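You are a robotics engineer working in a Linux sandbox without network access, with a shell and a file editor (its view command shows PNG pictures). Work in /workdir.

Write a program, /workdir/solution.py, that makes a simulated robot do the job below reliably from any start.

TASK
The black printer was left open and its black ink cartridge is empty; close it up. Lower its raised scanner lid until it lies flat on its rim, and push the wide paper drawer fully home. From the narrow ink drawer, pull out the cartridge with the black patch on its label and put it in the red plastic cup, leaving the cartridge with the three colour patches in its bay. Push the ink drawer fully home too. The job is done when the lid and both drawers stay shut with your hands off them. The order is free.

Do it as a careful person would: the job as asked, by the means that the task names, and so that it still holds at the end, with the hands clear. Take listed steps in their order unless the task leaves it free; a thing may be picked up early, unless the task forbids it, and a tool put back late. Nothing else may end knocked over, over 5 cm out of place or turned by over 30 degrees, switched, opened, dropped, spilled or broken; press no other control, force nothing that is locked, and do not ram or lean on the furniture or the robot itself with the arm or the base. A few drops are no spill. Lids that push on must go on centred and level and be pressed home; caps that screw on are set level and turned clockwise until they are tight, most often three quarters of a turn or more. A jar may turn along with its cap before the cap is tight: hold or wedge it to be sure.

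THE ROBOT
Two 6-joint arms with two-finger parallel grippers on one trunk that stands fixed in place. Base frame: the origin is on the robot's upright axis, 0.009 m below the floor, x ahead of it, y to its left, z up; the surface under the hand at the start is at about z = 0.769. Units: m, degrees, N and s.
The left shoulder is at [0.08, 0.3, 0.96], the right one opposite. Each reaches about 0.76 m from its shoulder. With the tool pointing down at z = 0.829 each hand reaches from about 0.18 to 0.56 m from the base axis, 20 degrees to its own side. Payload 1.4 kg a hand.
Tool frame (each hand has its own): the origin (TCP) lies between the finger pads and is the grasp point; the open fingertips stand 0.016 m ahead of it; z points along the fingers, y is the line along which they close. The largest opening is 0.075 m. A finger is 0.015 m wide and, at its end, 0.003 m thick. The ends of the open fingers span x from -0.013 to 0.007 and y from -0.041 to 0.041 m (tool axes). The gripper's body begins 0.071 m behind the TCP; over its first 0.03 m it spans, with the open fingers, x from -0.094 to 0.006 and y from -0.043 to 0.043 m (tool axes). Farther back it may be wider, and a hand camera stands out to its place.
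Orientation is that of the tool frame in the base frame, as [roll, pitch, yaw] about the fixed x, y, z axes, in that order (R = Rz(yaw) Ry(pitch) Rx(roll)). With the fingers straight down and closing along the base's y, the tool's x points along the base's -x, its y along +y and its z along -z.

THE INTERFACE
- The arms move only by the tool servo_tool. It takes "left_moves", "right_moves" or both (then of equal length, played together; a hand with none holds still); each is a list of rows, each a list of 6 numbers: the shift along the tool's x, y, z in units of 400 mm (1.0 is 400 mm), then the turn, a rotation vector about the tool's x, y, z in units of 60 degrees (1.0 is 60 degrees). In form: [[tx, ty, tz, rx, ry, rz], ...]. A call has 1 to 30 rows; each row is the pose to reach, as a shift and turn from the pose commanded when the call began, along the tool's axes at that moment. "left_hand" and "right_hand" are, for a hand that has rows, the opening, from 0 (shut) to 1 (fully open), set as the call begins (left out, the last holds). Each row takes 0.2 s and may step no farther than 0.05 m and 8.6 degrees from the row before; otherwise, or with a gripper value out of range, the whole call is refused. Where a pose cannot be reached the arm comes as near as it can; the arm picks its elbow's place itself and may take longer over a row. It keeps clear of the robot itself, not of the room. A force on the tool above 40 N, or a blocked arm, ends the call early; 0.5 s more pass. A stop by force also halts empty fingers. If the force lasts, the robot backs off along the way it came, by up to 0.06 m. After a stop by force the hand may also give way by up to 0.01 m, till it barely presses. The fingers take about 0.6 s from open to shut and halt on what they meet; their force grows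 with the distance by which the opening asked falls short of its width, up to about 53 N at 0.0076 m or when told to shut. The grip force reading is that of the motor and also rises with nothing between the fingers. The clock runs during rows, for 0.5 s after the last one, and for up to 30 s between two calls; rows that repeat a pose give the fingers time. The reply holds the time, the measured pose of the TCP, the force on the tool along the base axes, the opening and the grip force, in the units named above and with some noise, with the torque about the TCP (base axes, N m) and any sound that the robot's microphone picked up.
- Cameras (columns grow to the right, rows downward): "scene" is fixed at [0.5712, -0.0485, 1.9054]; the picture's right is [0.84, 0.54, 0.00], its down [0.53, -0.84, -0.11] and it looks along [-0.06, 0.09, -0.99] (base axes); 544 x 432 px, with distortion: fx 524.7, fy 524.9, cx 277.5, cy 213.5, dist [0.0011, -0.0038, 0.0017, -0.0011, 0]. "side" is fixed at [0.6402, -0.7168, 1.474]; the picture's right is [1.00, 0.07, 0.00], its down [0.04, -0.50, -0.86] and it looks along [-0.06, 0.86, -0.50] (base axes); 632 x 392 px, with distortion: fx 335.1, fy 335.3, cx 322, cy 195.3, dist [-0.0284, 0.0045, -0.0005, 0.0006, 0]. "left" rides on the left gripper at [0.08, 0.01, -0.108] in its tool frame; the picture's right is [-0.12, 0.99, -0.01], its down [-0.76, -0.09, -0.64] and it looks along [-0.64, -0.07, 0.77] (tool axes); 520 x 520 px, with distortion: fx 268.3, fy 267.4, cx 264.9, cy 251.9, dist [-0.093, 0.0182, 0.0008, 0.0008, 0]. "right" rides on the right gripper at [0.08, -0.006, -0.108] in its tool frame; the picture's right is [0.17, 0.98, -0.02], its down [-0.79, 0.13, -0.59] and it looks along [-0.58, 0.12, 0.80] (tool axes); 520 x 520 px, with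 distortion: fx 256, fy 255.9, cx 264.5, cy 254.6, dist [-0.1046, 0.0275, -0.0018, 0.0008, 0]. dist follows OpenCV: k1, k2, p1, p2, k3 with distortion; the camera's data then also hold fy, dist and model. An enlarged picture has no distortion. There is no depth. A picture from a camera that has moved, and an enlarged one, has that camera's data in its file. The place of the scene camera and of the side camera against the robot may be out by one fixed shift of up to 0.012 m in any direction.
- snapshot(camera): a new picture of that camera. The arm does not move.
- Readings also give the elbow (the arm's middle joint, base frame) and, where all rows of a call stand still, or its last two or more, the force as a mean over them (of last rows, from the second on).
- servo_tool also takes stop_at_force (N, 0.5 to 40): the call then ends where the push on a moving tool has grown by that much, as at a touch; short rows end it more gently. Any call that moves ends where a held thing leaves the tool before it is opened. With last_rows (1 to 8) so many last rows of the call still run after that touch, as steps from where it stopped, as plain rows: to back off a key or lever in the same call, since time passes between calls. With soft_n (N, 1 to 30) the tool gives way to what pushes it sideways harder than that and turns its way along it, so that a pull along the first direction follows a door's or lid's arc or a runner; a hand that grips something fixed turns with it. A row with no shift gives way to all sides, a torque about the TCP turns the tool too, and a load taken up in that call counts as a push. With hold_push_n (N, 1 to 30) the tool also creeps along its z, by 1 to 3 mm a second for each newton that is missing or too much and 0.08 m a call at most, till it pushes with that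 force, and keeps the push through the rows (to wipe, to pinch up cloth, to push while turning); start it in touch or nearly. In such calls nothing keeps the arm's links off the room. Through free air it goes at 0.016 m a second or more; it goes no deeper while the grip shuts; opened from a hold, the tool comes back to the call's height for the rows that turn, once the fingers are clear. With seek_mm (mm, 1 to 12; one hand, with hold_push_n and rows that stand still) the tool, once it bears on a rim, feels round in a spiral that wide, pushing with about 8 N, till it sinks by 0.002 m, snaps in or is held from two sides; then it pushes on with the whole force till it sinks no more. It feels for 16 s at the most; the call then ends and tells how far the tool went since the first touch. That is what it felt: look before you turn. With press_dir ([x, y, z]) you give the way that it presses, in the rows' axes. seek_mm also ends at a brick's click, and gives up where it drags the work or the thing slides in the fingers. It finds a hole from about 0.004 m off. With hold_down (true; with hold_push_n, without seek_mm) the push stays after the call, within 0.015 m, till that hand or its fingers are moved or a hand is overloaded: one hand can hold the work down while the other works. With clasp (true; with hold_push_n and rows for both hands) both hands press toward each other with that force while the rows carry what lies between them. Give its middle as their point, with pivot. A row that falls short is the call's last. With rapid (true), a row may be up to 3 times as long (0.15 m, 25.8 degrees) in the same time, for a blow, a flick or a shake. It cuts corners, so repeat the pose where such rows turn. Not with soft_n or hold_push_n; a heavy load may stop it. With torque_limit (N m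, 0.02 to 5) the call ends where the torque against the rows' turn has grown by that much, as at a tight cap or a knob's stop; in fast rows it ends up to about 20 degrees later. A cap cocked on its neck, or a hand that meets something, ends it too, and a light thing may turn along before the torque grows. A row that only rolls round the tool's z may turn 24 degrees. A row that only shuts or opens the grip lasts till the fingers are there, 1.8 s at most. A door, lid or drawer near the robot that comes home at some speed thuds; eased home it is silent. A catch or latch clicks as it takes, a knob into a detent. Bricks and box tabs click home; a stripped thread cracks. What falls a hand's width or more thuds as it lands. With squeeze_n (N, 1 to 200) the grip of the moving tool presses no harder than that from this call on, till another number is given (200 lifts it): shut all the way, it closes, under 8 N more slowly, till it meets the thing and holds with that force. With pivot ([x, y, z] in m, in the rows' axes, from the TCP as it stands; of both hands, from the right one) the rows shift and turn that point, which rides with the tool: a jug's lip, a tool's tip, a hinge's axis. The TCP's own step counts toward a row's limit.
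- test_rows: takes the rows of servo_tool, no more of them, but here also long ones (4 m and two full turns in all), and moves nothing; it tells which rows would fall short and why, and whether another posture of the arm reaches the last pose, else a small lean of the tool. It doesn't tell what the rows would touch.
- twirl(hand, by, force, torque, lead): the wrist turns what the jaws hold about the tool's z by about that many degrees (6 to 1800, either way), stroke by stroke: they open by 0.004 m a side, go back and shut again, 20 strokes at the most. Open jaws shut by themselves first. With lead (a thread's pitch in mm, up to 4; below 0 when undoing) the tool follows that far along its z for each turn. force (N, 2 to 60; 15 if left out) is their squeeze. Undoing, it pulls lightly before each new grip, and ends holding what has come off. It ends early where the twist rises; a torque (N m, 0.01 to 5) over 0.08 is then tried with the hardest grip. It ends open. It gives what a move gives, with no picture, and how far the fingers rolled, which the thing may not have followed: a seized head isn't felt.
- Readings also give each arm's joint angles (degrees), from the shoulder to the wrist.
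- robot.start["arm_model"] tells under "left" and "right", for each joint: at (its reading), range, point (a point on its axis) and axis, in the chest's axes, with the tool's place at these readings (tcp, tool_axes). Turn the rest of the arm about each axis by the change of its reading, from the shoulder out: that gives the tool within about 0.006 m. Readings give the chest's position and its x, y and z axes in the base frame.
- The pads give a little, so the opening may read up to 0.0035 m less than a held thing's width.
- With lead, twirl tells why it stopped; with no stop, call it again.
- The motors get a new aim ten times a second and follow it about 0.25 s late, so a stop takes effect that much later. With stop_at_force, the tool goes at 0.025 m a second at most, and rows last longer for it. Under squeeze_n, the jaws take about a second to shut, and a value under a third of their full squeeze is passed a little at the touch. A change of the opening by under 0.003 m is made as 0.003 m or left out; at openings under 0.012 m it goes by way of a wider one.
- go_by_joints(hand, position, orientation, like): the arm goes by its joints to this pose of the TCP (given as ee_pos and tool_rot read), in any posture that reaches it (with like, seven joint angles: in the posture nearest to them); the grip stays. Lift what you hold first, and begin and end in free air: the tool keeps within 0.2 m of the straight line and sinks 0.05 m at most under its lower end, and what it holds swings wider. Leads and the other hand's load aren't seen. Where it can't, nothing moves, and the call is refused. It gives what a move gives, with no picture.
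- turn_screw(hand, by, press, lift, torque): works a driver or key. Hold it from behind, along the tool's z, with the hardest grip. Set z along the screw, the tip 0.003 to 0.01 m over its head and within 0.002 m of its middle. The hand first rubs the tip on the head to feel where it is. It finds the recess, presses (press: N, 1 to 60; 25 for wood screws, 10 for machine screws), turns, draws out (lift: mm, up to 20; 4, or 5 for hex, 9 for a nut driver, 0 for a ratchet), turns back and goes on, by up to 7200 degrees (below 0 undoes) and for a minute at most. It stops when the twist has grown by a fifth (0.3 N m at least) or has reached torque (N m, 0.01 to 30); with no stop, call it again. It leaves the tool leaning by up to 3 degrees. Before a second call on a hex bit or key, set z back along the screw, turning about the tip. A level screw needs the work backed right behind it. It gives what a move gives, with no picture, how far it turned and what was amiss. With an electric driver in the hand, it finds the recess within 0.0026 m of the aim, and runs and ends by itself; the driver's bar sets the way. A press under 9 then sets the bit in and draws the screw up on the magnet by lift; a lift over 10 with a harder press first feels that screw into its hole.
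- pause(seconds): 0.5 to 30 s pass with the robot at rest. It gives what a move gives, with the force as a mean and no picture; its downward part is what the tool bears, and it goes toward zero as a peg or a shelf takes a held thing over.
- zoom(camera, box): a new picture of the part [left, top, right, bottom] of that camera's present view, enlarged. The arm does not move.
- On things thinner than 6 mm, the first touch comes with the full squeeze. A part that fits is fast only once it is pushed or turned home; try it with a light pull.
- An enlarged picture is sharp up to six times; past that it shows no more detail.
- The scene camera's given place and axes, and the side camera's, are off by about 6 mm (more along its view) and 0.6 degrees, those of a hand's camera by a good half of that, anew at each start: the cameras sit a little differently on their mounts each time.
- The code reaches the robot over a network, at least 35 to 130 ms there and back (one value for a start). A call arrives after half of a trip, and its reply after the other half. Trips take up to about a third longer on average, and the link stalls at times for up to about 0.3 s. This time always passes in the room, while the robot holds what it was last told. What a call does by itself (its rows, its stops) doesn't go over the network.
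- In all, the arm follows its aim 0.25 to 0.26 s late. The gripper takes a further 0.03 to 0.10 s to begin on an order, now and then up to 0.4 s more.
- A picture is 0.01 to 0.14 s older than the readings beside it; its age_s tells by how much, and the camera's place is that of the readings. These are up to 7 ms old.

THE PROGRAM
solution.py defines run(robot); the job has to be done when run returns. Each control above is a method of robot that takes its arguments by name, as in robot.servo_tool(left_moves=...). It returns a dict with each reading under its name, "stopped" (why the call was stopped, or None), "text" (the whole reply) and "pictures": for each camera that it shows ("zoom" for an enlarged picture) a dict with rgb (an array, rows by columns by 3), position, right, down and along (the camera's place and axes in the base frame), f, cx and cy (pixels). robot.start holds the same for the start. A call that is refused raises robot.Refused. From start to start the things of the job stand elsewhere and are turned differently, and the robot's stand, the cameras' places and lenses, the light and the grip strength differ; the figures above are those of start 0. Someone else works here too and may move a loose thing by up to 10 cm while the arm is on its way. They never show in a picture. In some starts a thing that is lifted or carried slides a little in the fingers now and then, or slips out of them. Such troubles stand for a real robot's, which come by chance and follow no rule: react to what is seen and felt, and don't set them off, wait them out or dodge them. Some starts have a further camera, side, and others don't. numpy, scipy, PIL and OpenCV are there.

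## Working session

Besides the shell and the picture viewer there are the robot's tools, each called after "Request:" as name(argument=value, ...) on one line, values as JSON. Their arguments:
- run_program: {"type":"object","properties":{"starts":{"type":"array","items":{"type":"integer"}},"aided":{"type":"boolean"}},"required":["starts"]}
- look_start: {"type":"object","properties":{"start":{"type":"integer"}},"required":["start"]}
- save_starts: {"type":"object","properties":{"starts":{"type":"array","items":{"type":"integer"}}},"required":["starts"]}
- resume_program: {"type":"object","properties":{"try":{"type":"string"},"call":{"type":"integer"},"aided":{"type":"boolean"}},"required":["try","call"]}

Start 0 reads:
clock: 0.0
left_ee_pos: [0.3981, 0.3009, 0.8855]
left_tool_rot: [179.5, 0.3, 179.5]
left_ft_force: [0.5, -1.1, -0.1]
left_torque: [-0.03, 0.0, 0.01]
left_grip_width: 0.0749
left_finger_force: 0.0
left_joint angles: [0.1, 26.6, 0.0, 93.2, 59.8, 90.5, -0.3]
left_elbow: [0.1981, 0.3001, 1.1959]
right_ee_pos: [0.397, -0.2974, 0.8842]
right_tool_rot: [179.7, 0.0, -179.5]
right_ft_force: [-0.8, 0.7, -0.5]
right_torque: [0.03, 0.01, 0.02]
right_grip_width: 0.0749
right_finger_force: 0.0
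right_joint angles: [0.3, 26.8, 0.0, 93.4, 59.8, 89.7, -0.2]
right_elbow: [0.1991, -0.299, 1.1961]
chest position: [-0.0001, -0.0002, 0.96]
chest axes: [[1.0, 0.0, 0.0], [0.0, 1.0, 0.0], [0.0, 0.0, 1.0]]
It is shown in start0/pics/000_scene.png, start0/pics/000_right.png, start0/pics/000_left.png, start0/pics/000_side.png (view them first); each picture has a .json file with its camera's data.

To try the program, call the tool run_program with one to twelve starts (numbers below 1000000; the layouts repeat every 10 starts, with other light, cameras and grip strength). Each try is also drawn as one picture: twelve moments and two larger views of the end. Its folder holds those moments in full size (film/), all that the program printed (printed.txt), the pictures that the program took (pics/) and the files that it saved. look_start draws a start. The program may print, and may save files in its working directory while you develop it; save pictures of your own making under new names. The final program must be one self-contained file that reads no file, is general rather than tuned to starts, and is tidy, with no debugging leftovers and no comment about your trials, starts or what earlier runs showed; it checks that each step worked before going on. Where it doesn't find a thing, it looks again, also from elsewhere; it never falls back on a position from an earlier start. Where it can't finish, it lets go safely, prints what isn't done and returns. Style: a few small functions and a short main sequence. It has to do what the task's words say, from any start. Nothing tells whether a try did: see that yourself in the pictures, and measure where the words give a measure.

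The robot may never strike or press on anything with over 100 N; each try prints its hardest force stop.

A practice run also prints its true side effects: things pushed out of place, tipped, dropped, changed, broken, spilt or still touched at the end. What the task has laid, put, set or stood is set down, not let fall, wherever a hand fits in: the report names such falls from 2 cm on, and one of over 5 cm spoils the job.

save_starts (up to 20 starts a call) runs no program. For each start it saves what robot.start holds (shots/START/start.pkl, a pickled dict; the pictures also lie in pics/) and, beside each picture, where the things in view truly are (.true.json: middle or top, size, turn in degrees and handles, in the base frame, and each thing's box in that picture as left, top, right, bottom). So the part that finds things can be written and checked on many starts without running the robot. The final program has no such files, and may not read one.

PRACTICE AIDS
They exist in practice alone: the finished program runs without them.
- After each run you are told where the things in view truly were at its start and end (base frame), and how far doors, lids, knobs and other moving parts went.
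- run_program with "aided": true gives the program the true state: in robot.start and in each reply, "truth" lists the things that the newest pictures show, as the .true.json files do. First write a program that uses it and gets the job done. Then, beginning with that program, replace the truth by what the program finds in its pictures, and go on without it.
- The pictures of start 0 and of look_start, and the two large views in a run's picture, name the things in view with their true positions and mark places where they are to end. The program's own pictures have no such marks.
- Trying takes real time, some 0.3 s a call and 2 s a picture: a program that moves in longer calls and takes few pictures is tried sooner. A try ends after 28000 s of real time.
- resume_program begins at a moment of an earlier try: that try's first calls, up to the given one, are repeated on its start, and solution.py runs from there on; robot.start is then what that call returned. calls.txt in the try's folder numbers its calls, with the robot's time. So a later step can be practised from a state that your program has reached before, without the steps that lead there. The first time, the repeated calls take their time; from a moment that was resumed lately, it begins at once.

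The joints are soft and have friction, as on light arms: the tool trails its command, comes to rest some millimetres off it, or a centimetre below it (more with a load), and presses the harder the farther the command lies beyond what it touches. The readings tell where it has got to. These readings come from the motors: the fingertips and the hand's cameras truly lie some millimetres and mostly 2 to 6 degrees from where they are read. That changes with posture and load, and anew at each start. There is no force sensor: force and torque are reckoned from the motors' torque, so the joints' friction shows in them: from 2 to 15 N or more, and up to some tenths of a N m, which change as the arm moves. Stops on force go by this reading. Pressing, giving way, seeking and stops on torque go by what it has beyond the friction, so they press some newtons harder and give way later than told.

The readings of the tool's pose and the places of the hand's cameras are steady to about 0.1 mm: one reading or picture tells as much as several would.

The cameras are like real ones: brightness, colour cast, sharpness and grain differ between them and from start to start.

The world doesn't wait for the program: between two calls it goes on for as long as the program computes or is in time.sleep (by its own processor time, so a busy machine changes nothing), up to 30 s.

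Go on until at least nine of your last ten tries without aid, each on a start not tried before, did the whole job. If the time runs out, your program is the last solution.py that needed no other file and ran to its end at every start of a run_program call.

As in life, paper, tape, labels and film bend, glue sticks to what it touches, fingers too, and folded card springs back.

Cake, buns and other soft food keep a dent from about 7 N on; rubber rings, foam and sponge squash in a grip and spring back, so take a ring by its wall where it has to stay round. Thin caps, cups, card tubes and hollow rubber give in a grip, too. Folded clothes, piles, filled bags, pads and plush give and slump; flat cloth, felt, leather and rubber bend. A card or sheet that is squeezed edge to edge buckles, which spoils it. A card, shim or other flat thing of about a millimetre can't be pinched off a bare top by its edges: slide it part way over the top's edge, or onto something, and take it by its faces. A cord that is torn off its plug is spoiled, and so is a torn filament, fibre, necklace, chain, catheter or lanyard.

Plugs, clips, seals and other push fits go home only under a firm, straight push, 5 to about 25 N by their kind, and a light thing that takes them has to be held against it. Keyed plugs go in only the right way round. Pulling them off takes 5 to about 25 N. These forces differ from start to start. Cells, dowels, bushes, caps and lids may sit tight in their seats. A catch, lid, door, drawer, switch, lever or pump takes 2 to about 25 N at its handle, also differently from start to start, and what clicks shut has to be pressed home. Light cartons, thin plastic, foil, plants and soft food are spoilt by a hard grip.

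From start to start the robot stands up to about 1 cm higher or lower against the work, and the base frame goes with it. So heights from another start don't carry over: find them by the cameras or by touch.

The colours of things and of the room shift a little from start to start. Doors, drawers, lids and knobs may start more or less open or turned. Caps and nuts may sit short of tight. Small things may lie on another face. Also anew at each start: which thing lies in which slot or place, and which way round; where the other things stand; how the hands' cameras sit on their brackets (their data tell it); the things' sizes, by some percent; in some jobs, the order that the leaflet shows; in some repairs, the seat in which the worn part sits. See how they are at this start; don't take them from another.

```bash
cd /workdir; ls -laR . | head -60; cat start0/pics/*.json; nproc; free -g; python3 -c "import cv2, scipy, numpy; print(cv2.__version__, scipy.__version__, numpy.__version__)"; pip list 2>/dev/null
```

```text
.:
total 16
drwxr-xr-x  4 agent agent 4096 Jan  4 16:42 .
drwxr-xr-x 22 root  root  4096 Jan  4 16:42 ..
drwxr-xr-x  2 agent agent 4096 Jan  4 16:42 pics
drwxr-xr-x  3 agent agent 4096 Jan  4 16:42 start0

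./pics:
total 8
drwxr-xr-x 2 agent agent 4096 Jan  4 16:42 .
drwxr-xr-x 4 agent agent 4096 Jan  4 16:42 ..

./start0:
total 12
drwxr-xr-x 3 agent agent 4096 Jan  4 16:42 .
drwxr-xr-x 4 agent agent 4096 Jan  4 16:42 ..
drwxr-xr-x 2 agent agent 4096 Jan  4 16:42 pics

./start0/pics:
total 1380
drwxr-xr-x 2 agent agent   4096 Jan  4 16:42 .
drwxr-xr-x 3 agent agent   4096 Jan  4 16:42 ..
-rw-r--r-- 1 agent agent    275 Jan  1  1970 000_left.json
-rw-r--r-- 1 agent agent 346286 Jan  1  1970 000_left.png
-rw-r--r-- 1 agent agent    275 Jan  1  1970 000_right.json
-rw-r--r-- 1 agent agent 318378 Jan  1  1970 000_right.png
-rw-r--r-- 1 agent agent    275 Jan  1  1970 000_scene.json
-rw-r--r-- 1 agent agent 384857 Jan  1  1970 000_scene.png
-rw-r--r-- 1 agent agent    276 Jan  1  1970 000_side.json
-rw-r--r-- 1 agent agent 332539 Jan  1  1970 000_side.png
{"position": [0.3174, 0.3108, 0.9931], "right": [0.1239, 0.9922, 0.0139], "down": [0.7551, -0.1033, 0.6475], "along": [0.6438, -0.0697, -0.762], "f": 268.3, "cx": 264.9, "cy": 251.9, "fy": 267.4, "dist": [-0.093, 0.0182, 0.0008, 0.0008, 0], "model": "radial", "age_s": 0.014}{"position": [0.317, -0.304, 0.9903], "right": [-0.1814, 0.9831, 0.0231], "down": [0.7924, 0.1323, 0.5953], "along": [0.5823, 0.1263, -0.8032], "f": 256.0, "cx": 264.5, "cy": 254.6, "fy": 255.9, "dist": [-0.1046, 0.0275, -0.0018, 0.0008, 0], "model": "radial", "age_s": 0.02}{"position": [0.5712, -0.0485, 1.9054], "right": [0.8437, 0.5368, 0.0], "down": [0.5338, -0.8389, -0.1067], "along": [-0.0573, 0.09, -0.9943], "f": 524.7, "cx": 277.5, "cy": 213.5, "fy": 524.9, "dist": [0.0011, -0.0038, 0.0017, -0.0011, 0], "model": "radial", "age_s": 0.027}{"position": [0.6402, -0.7168, 1.474], "right": [0.9974, 0.0719, 0.0], "down": [0.0362, -0.5014, -0.8644], "along":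 [-0.0622, 0.8622, -0.5027], "f": 335.1, "cx": 322.0, "cy": 195.3, "fy": 335.3, "dist": [-0.0284, 0.0045, -0.0005, 0.0006, 0], "model": "radial", "age_s": 0.037}2
               total        used        free      shared  buff/cache   available
Mem:               3           0           3           0           0           3
Swap:              0           0           0
4.12.0 1.16.1 2.3.5
```

View /workdir/start0/pics/000_scene.png

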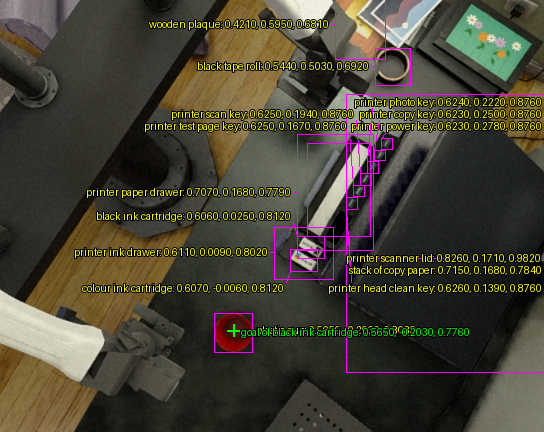

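View /workdir/start0/pics/000_right.png

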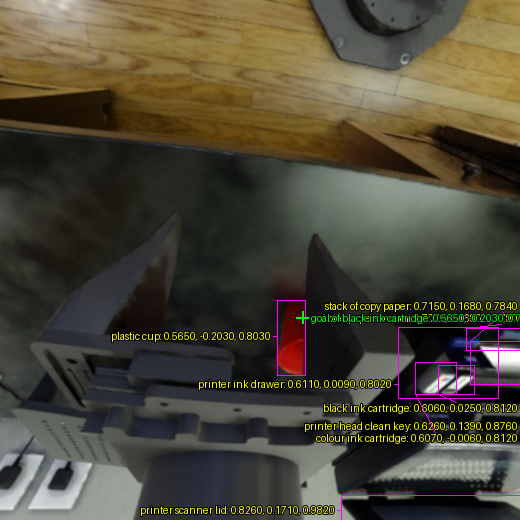

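View /workdir/start0/pics/000_left.png

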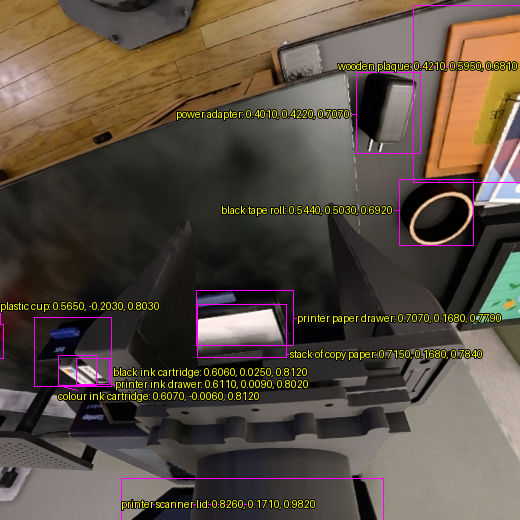

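View /workdir/start0/pics/000_side.png

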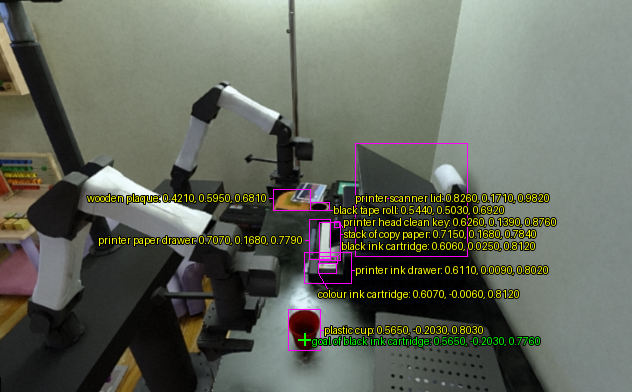

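Request:
save_starts(starts=[0,1,2,3,4,5,6,7,8,9,10,11,12,13,14,15,16,17,18,19])

```text
shots/0: start.pkl, pics/000_scene.true.json, pics/000_right.true.json, pics/000_left.true.json, pics/000_side.true.json
shots/1: start.pkl, pics/000_scene.true.json, pics/000_right.true.json, pics/000_left.true.json, pics/000_side.true.json
shots/2: start.pkl, pics/000_scene.true.json, pics/000_right.true.json, pics/000_left.true.json, pics/000_side.true.json
shots/3: start.pkl, pics/000_scene.true.json, pics/000_right.true.json, pics/000_left.true.json, pics/000_side.true.json
shots/4: start.pkl, pics/000_scene.true.json, pics/000_right.true.json, pics/000_left.true.json, pics/000_side.true.json
shots/5: start.pkl, pics/000_scene.true.json, pics/000_right.true.json, pics/000_left.true.json, pics/000_side.true.json
shots/6: start.pkl, pics/000_scene.true.json, pics/000_right.true.json, pics/000_left.true.json, pics/000_side.true.json
shots/7: start.pkl, pics/000_scene.true.json, pics/000_right.true.json, pics/000_left.true.json, pics/000_side.true.json
shots/8: start.pkl, pics/000_scene.true.json, pics/000_right.true.json, pics/000_left.true.json, pics/000_side.true.json
shots/9: start.pkl, pics/000_scene.true.json, pics/000_right.true.json, pics/000_left.true.json, pics/000_side.true.json
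shots/10: start.pkl, pics/000_scene.true.json, pics/000_right.true.json, pics/000_left.true.json, pics/000_side.true.json
shots/11: start.pkl, pics/000_scene.true.json, pics/000_right.true.json, pics/000_left.true.json, pics/000_side.true.json
shots/12: start.pkl, pics/000_scene.true.json, pics/000_right.true.json, pics/000_left.true.json, pics/000_side.true.json
shots/13: start.pkl, pics/000_scene.true.json, pics/000_right.true.json, pics/000_left.true.json, pics/000_side.true.json
shots/14: start.pkl, pics/000_scene.true.json, pics/000_right.true.json, pics/000_left.true.json, pics/000_side.true.json
shots/15: start.pkl, pics/000_scene.true.json, pics/000_right.true.json, pics/000_left.true.json, pics/000_side.true.json
shots/16: start.pkl, pics/000_scene.true.json, pics/000_right.true.json, pics/000_left.true.json, pics/000_side.true.json
shots/17: start.pkl, pics/000_scene.true.json, pics/000_right.true.json, pics/000_left.true.json, pics/000_side.true.json
shots/18: start.pkl, pics/000_scene.true.json, pics/000_right.true.json, pics/000_left.true.json, pics/000_side.true.json
shots/19: start.pkl, pics/000_scene.true.json, pics/000_right.true.json, pics/000_left.true.json, pics/000_side.true.json
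```

```bash
cd /workdir; ls shots/0 shots/0/pics; cat shots/0/pics/000_scene.true.json; python3 -c "
import pickle
s=pickle.load(open('shots/0/start.pkl','rb'))
for k,v in s.items():
    if k=='pictures':
        for c,p in v.items(): print(c,{a:(b if a!='rgb' else b.shape) for a,b in p.items()})
    else: print(k,v)
"
```

```text
shots/0:
pics
start.pkl

shots/0/pics:
000_left.json
000_left.png
000_left.true.json
000_right.json
000_right.png
000_right.true.json
000_scene.json
000_scene.png
000_scene.true.json
000_side.json
000_side.png
000_side.true.json
{"time_s": 0.0, "things": [{"name": "printer scanner lid", "centre": [0.826, 0.171, 0.982], "handles": [[0.686, 0.168, 1.057]], "moves": "turns", "axis": [-0.02, 1.0, 0.0], "pivot": [0.969, 0.174, 0.904], "now": 28.0, "shut_open": [0.0, 70.0], "box": [346, 94, 555, 372]}, {"name": "printer paper drawer", "centre": [0.707, 0.168, 0.779], "handles": [[0.545, 0.165, 0.783]], "moves": "slides", "axis": [-1.0, -0.02, 0.0], "now": 0.08, "shut_open": [0.0, 0.29], "box": [297, 134, 373, 250]}, {"name": "black ink cartridge", "centre": [0.606, 0.025, 0.812], "size": [0.022, 0.052, 0.046], "yaw": 91.0, "tilt": 0, "foot_top_z": [0.789, 0.835], "box": [297, 236, 324, 258]}, {"name": "plastic cup", "centre": [0.565, -0.203, 0.803], "size": [0.075, 0.074, 0.068], "yaw": 39.0, "tilt": 0, "foot_top_z": [0.769, 0.837], "box": [214, 313, 252, 352]}, {"name": "printer ink drawer", "centre": [0.611, 0.009, 0.802], "handles": [[0.544, 0.008, 0.809]], "moves": "slides", "axis": [-1.0, -0.02, 0.0], "now": 0.0966, "shut_open": [0.0, 0.1], "box": [274, 227, 333, 279]}, {"name": "power adapter", "centre": [0.401, 0.422, 0.707], "size": [0.029, 0.071, 0.065], "yaw": -103.0, "tilt": 0, "foot_top_z": [0.675, 0.74]}, {"name": "printer power key",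 "centre": [0.623, 0.278, 0.876], "moves": "slides", "axis": [0.41, 0.01, -0.91], "now": -0.0, "shut_open": [0.0, 0.003], "box": [381, 138, 392, 149]}, {"name": "printer copy key", "centre": [0.623, 0.25, 0.876], "moves": "slides", "axis": [0.41, 0.01, -0.91], "now": -0.0, "shut_open": [0.0, 0.003], "box": [374, 150, 385, 160]}, {"name": "printer photo key", "centre": [0.624, 0.222, 0.876], "moves": "slides", "axis": [0.41, 0.01, -0.91], "now": -0.0, "shut_open": [0.0, 0.003], "box": [367, 161, 378, 173]}, {"name": "printer scan key", "centre": [0.625, 0.194, 0.876], "moves": "slides", "axis": [0.41, 0.01, -0.91], "now": -0.0, "shut_open": [0.0, 0.003], "box": [360, 173, 371, 185]}, {"name": "printer test page key", "centre": [0.625, 0.167, 0.876], "moves": "slides", "axis": [0.41, 0.01, -0.91], "now": -0.0, "shut_open": [0.0, 0.003], "box": [353, 185, 364, 196]}, {"name": "printer head clean key", "centre": [0.626, 0.139, 0.876], "moves": "slides", "axis": [0.41, 0.01, -0.91], "now": -0.0, "shut_open": [0.0, 0.003], "box": [346, 197, 357, 209]}, {"name": "black tape roll", "centre": [0.544, 0.503, 0.692], "size": [0.079, 0.079, 0.034], "yaw": 3.0, "tilt": 0, "foot_top_z": [0.675, 0.708], "box": [375, 48, 410, 85]}, {"name": "stack of copy paper", "centre": [0.715, 0.168, 0.784], "size": [0.216, 0.279, 0.008], "yaw": -89.0, "tilt": 0, "foot_top_z": [0.779, 0.788], "box": [307, 143, 370, 236]}, {"name": "wooden plaque", "centre": [0.421, 0.595, 0.681], "size": [0.209, 0.158, 0.013], "yaw": -93.0, "tilt": 0, "foot_top_z": [0.675, 0.687], "box": [335, -8, 385, 59]}, {"name": "colour ink cartridge", "centre": [0.607, -0.006, 0.812], "size": [0.022, 0.052, 0.046], "yaw": -89.0, "tilt": 0, "foot_top_z": [0.789, 0.835], "box": [290, 249, 317, 271]}]}stopped None
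text clock: 0.0
left_ee_pos: [0.3981, 0.3009, 0.8855]
left_tool_rot: [179.5, 0.3, 179.5]
left_ft_force: [0.5, -1.1, -0.1]
left_torque: [-0.03, 0.0, 0.01]
left_grip_width: 0.0749
left_finger_force: 0.0
left_joint angles: [0.1, 26.6, 0.0, 93.2, 59.8, 90.5, -0.3]
left_elbow: [0.1981, 0.3001, 1.1959]
right_ee_pos: [0.397, -0.2974, 0.8842]
right_tool_rot: [179.7, 0.0, -179.5]
right_ft_force: [-0.8, 0.7, -0.5]
right_torque: [0.03, 0.01, 0.02]
right_grip_width: 0.0749
right_finger_force: 0.0
right_joint angles: [0.3, 26.8, 0.0, 93.4, 59.8, 89.7, -0.2]
right_elbow: [0.1991, -0.299, 1.1961]
chest position: [-0.0001, -0.0002, 0.96]
chest axes: [[1.0, 0.0, 0.0], [0.0, 1.0, 0.0], [0.0, 0.0, 1.0]]
clock 0.0
left_ee_pos [0.3981, 0.3009, 0.8855]
left_tool_rot [179.5, 0.3, 179.5]
left_ft_force [0.5, -1.1, -0.1]
left_torque [-0.03, 0.0, 0.01]
left_grip_width 0.0749
left_finger_force 0.0
left_joint angles [0.1, 26.6, 0.0, 93.2, 59.8, 90.5, -0.3]
left_elbow [0.1981, 0.3001, 1.1959]
right_ee_pos [0.397, -0.2974, 0.8842]
right_tool_rot [179.7, 0.0, -179.5]
right_ft_force [-0.8, 0.7, -0.5]
right_torque [0.03, 0.01, 0.02]
right_grip_width 0.0749
right_finger_force 0.0
right_joint angles [0.3, 26.8, 0.0, 93.4, 59.8, 89.7, -0.2]
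right_elbow [0.1991, -0.299, 1.1961]
chest position [-0.0001, -0.0002, 0.96]
chest axes [[1.0, 0.0, 0.0], [0.0, 1.0, 0.0], [0.0, 0.0, 1.0]]
scene {'position': array([ 0.5712, -0.0485,  1.9054]), 'right': array([0.8437, 0.5368, 0.    ]), 'down': array([ 0.5338, -0.8389, -0.1067]), 'along': array([-0.0573,  0.09  , -0.9943]), 'f': 524.7, 'cx': 277.5, 'cy': 213.5, 'fy': 524.9, 'dist': array([ 0.0011, -0.0038,  0.0017, -0.0011,  0.    ]), 'model': 'radial', 'age_s': 0.027, 'rgb': (432, 544, 3)}
right {'position': array([ 0.317 , -0.304 ,  0.9903]), 'right': array([-0.1814,  0.9831,  0.0231]), 'down': array([0.7924, 0.1323, 0.5953]), 'along': array([ 0.5823,  0.1263, -0.8032]), 'f': 256.0, 'cx': 264.5, 'cy': 254.6, 'fy': 255.9, 'dist': array([-0.1046,  0.0275, -0.0018,  0.0008,  0.    ]), 'model': 'radial', 'age_s': 0.02, 'rgb': (520, 520, 3)}
left {'position': array([0.3174, 0.3108, 0.9931]), 'right': array([0.1239, 0.9922, 0.0139]), 'down': array([ 0.7551, -0.1033,  0.6475]), 'along': array([ 0.6438, -0.0697, -0.762 ]), 'f': 268.3, 'cx': 264.9, 'cy': 251.9, 'fy': 267.4, 'dist': array([-0.093 ,  0.0182,  0.0008,  0.0008,  0.    ]), 'model': 'radial', 'age_s': 0.014, 'rgb': (520, 520, 3)}
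side {'position': array([ 0.6402, -0.7168,  1.474 ]), 'right': array([0.9974, 0.0719, 0.    ]), 'down': array([ 0.0362, -0.5014, -0.8644]), 'along': array([-0.0622,  0.8622, -0.5027]), 'f': 335.1, 'cx': 322.0, 'cy': 195.3, 'fy': 335.3, 'dist': array([-0.0284,  0.0045, -0.0005,  0.0006,  0.    ]), 'model': 'radial', 'age_s': 0.037, 'rgb': (392, 632, 3)}
arm_model {'left': {'at': [0.12, 26.63, 0.0, 93.23, 59.82, 90.46, -0.34], 'range': [[-148.0, 173.0], [-88.0, 118.0], [0.0, 0.0], [2.0, 175.0], [-88.0, 88.0], [2.0, 178.0], [-118.0, 118.0]], 'point': [[0.06, 0.3, -0.0409], [0.08, 0.2999, 0.0], [0.08, 0.2999, 0.0], [0.1983, 0.2997, 0.236], [0.4407, 0.2992, 0.1661], [0.4806, 0.2991, 0.0923], [0.4413, 0.2995, 0.0568]], 'axis': [[0.0, 0.0, -1.0], [0.002, 1.0, 0.0], [0.0, 0.0, 0.0], [0.002, 1.0, 0.0], [0.002, 1.0, 0.0], [1.0, -0.002, 0.0055], [-0.0055, -0.008, 1.0]], 'slides': [False, False, False, False, False, False, False], 'tcp': [0.398, 0.3009, -0.0745], 'tool_axes': [[-1.0, 0.0079, -0.0055], [0.0079, 0.9999, 0.008], [0.0055, 0.008, -1.0]]}, 'right': {'at': [0.31, 26.8, 0.0, 93.35, 59.83, 89.67, -0.19], 'range': [[-148.0, 173.0], [-88.0, 118.0], [0.0, 0.0], [2.0, 175.0], [-88.0, 88.0], [2.0, 178.0], [-118.0, 118.0]], 'point': [[0.06, -0.3, -0.0409], [0.08, -0.2999, 0.0], [0.08, -0.2999, 0.0], [0.199, -0.2992, 0.2356], [0.441, -0.2979, 0.1644], [0.4805, -0.2977, 0.0904], [0.441, -0.2977, 0.0551]], 'axis': [[0.0, 0.0, 1.0], [-0.0054, 1.0, 0.0], [0.0, 0.0, 0.0], [-0.0054, 1.0, 0.0], [-0.0054, 1.0, 0.0], [-1.0, -0.0054, -0.0002], [0.0002, 0.0058, -1.0]], 'slides': [False, False, False, False, False, False, False], 'tcp': [0.3971, -0.2974, -0.0759], 'tool_axes': [[-1.0, -0.0088, -0.0003], [-0.0088, 0.9999, 0.0058], [0.0002, 0.0058, -1.0]]}}
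```

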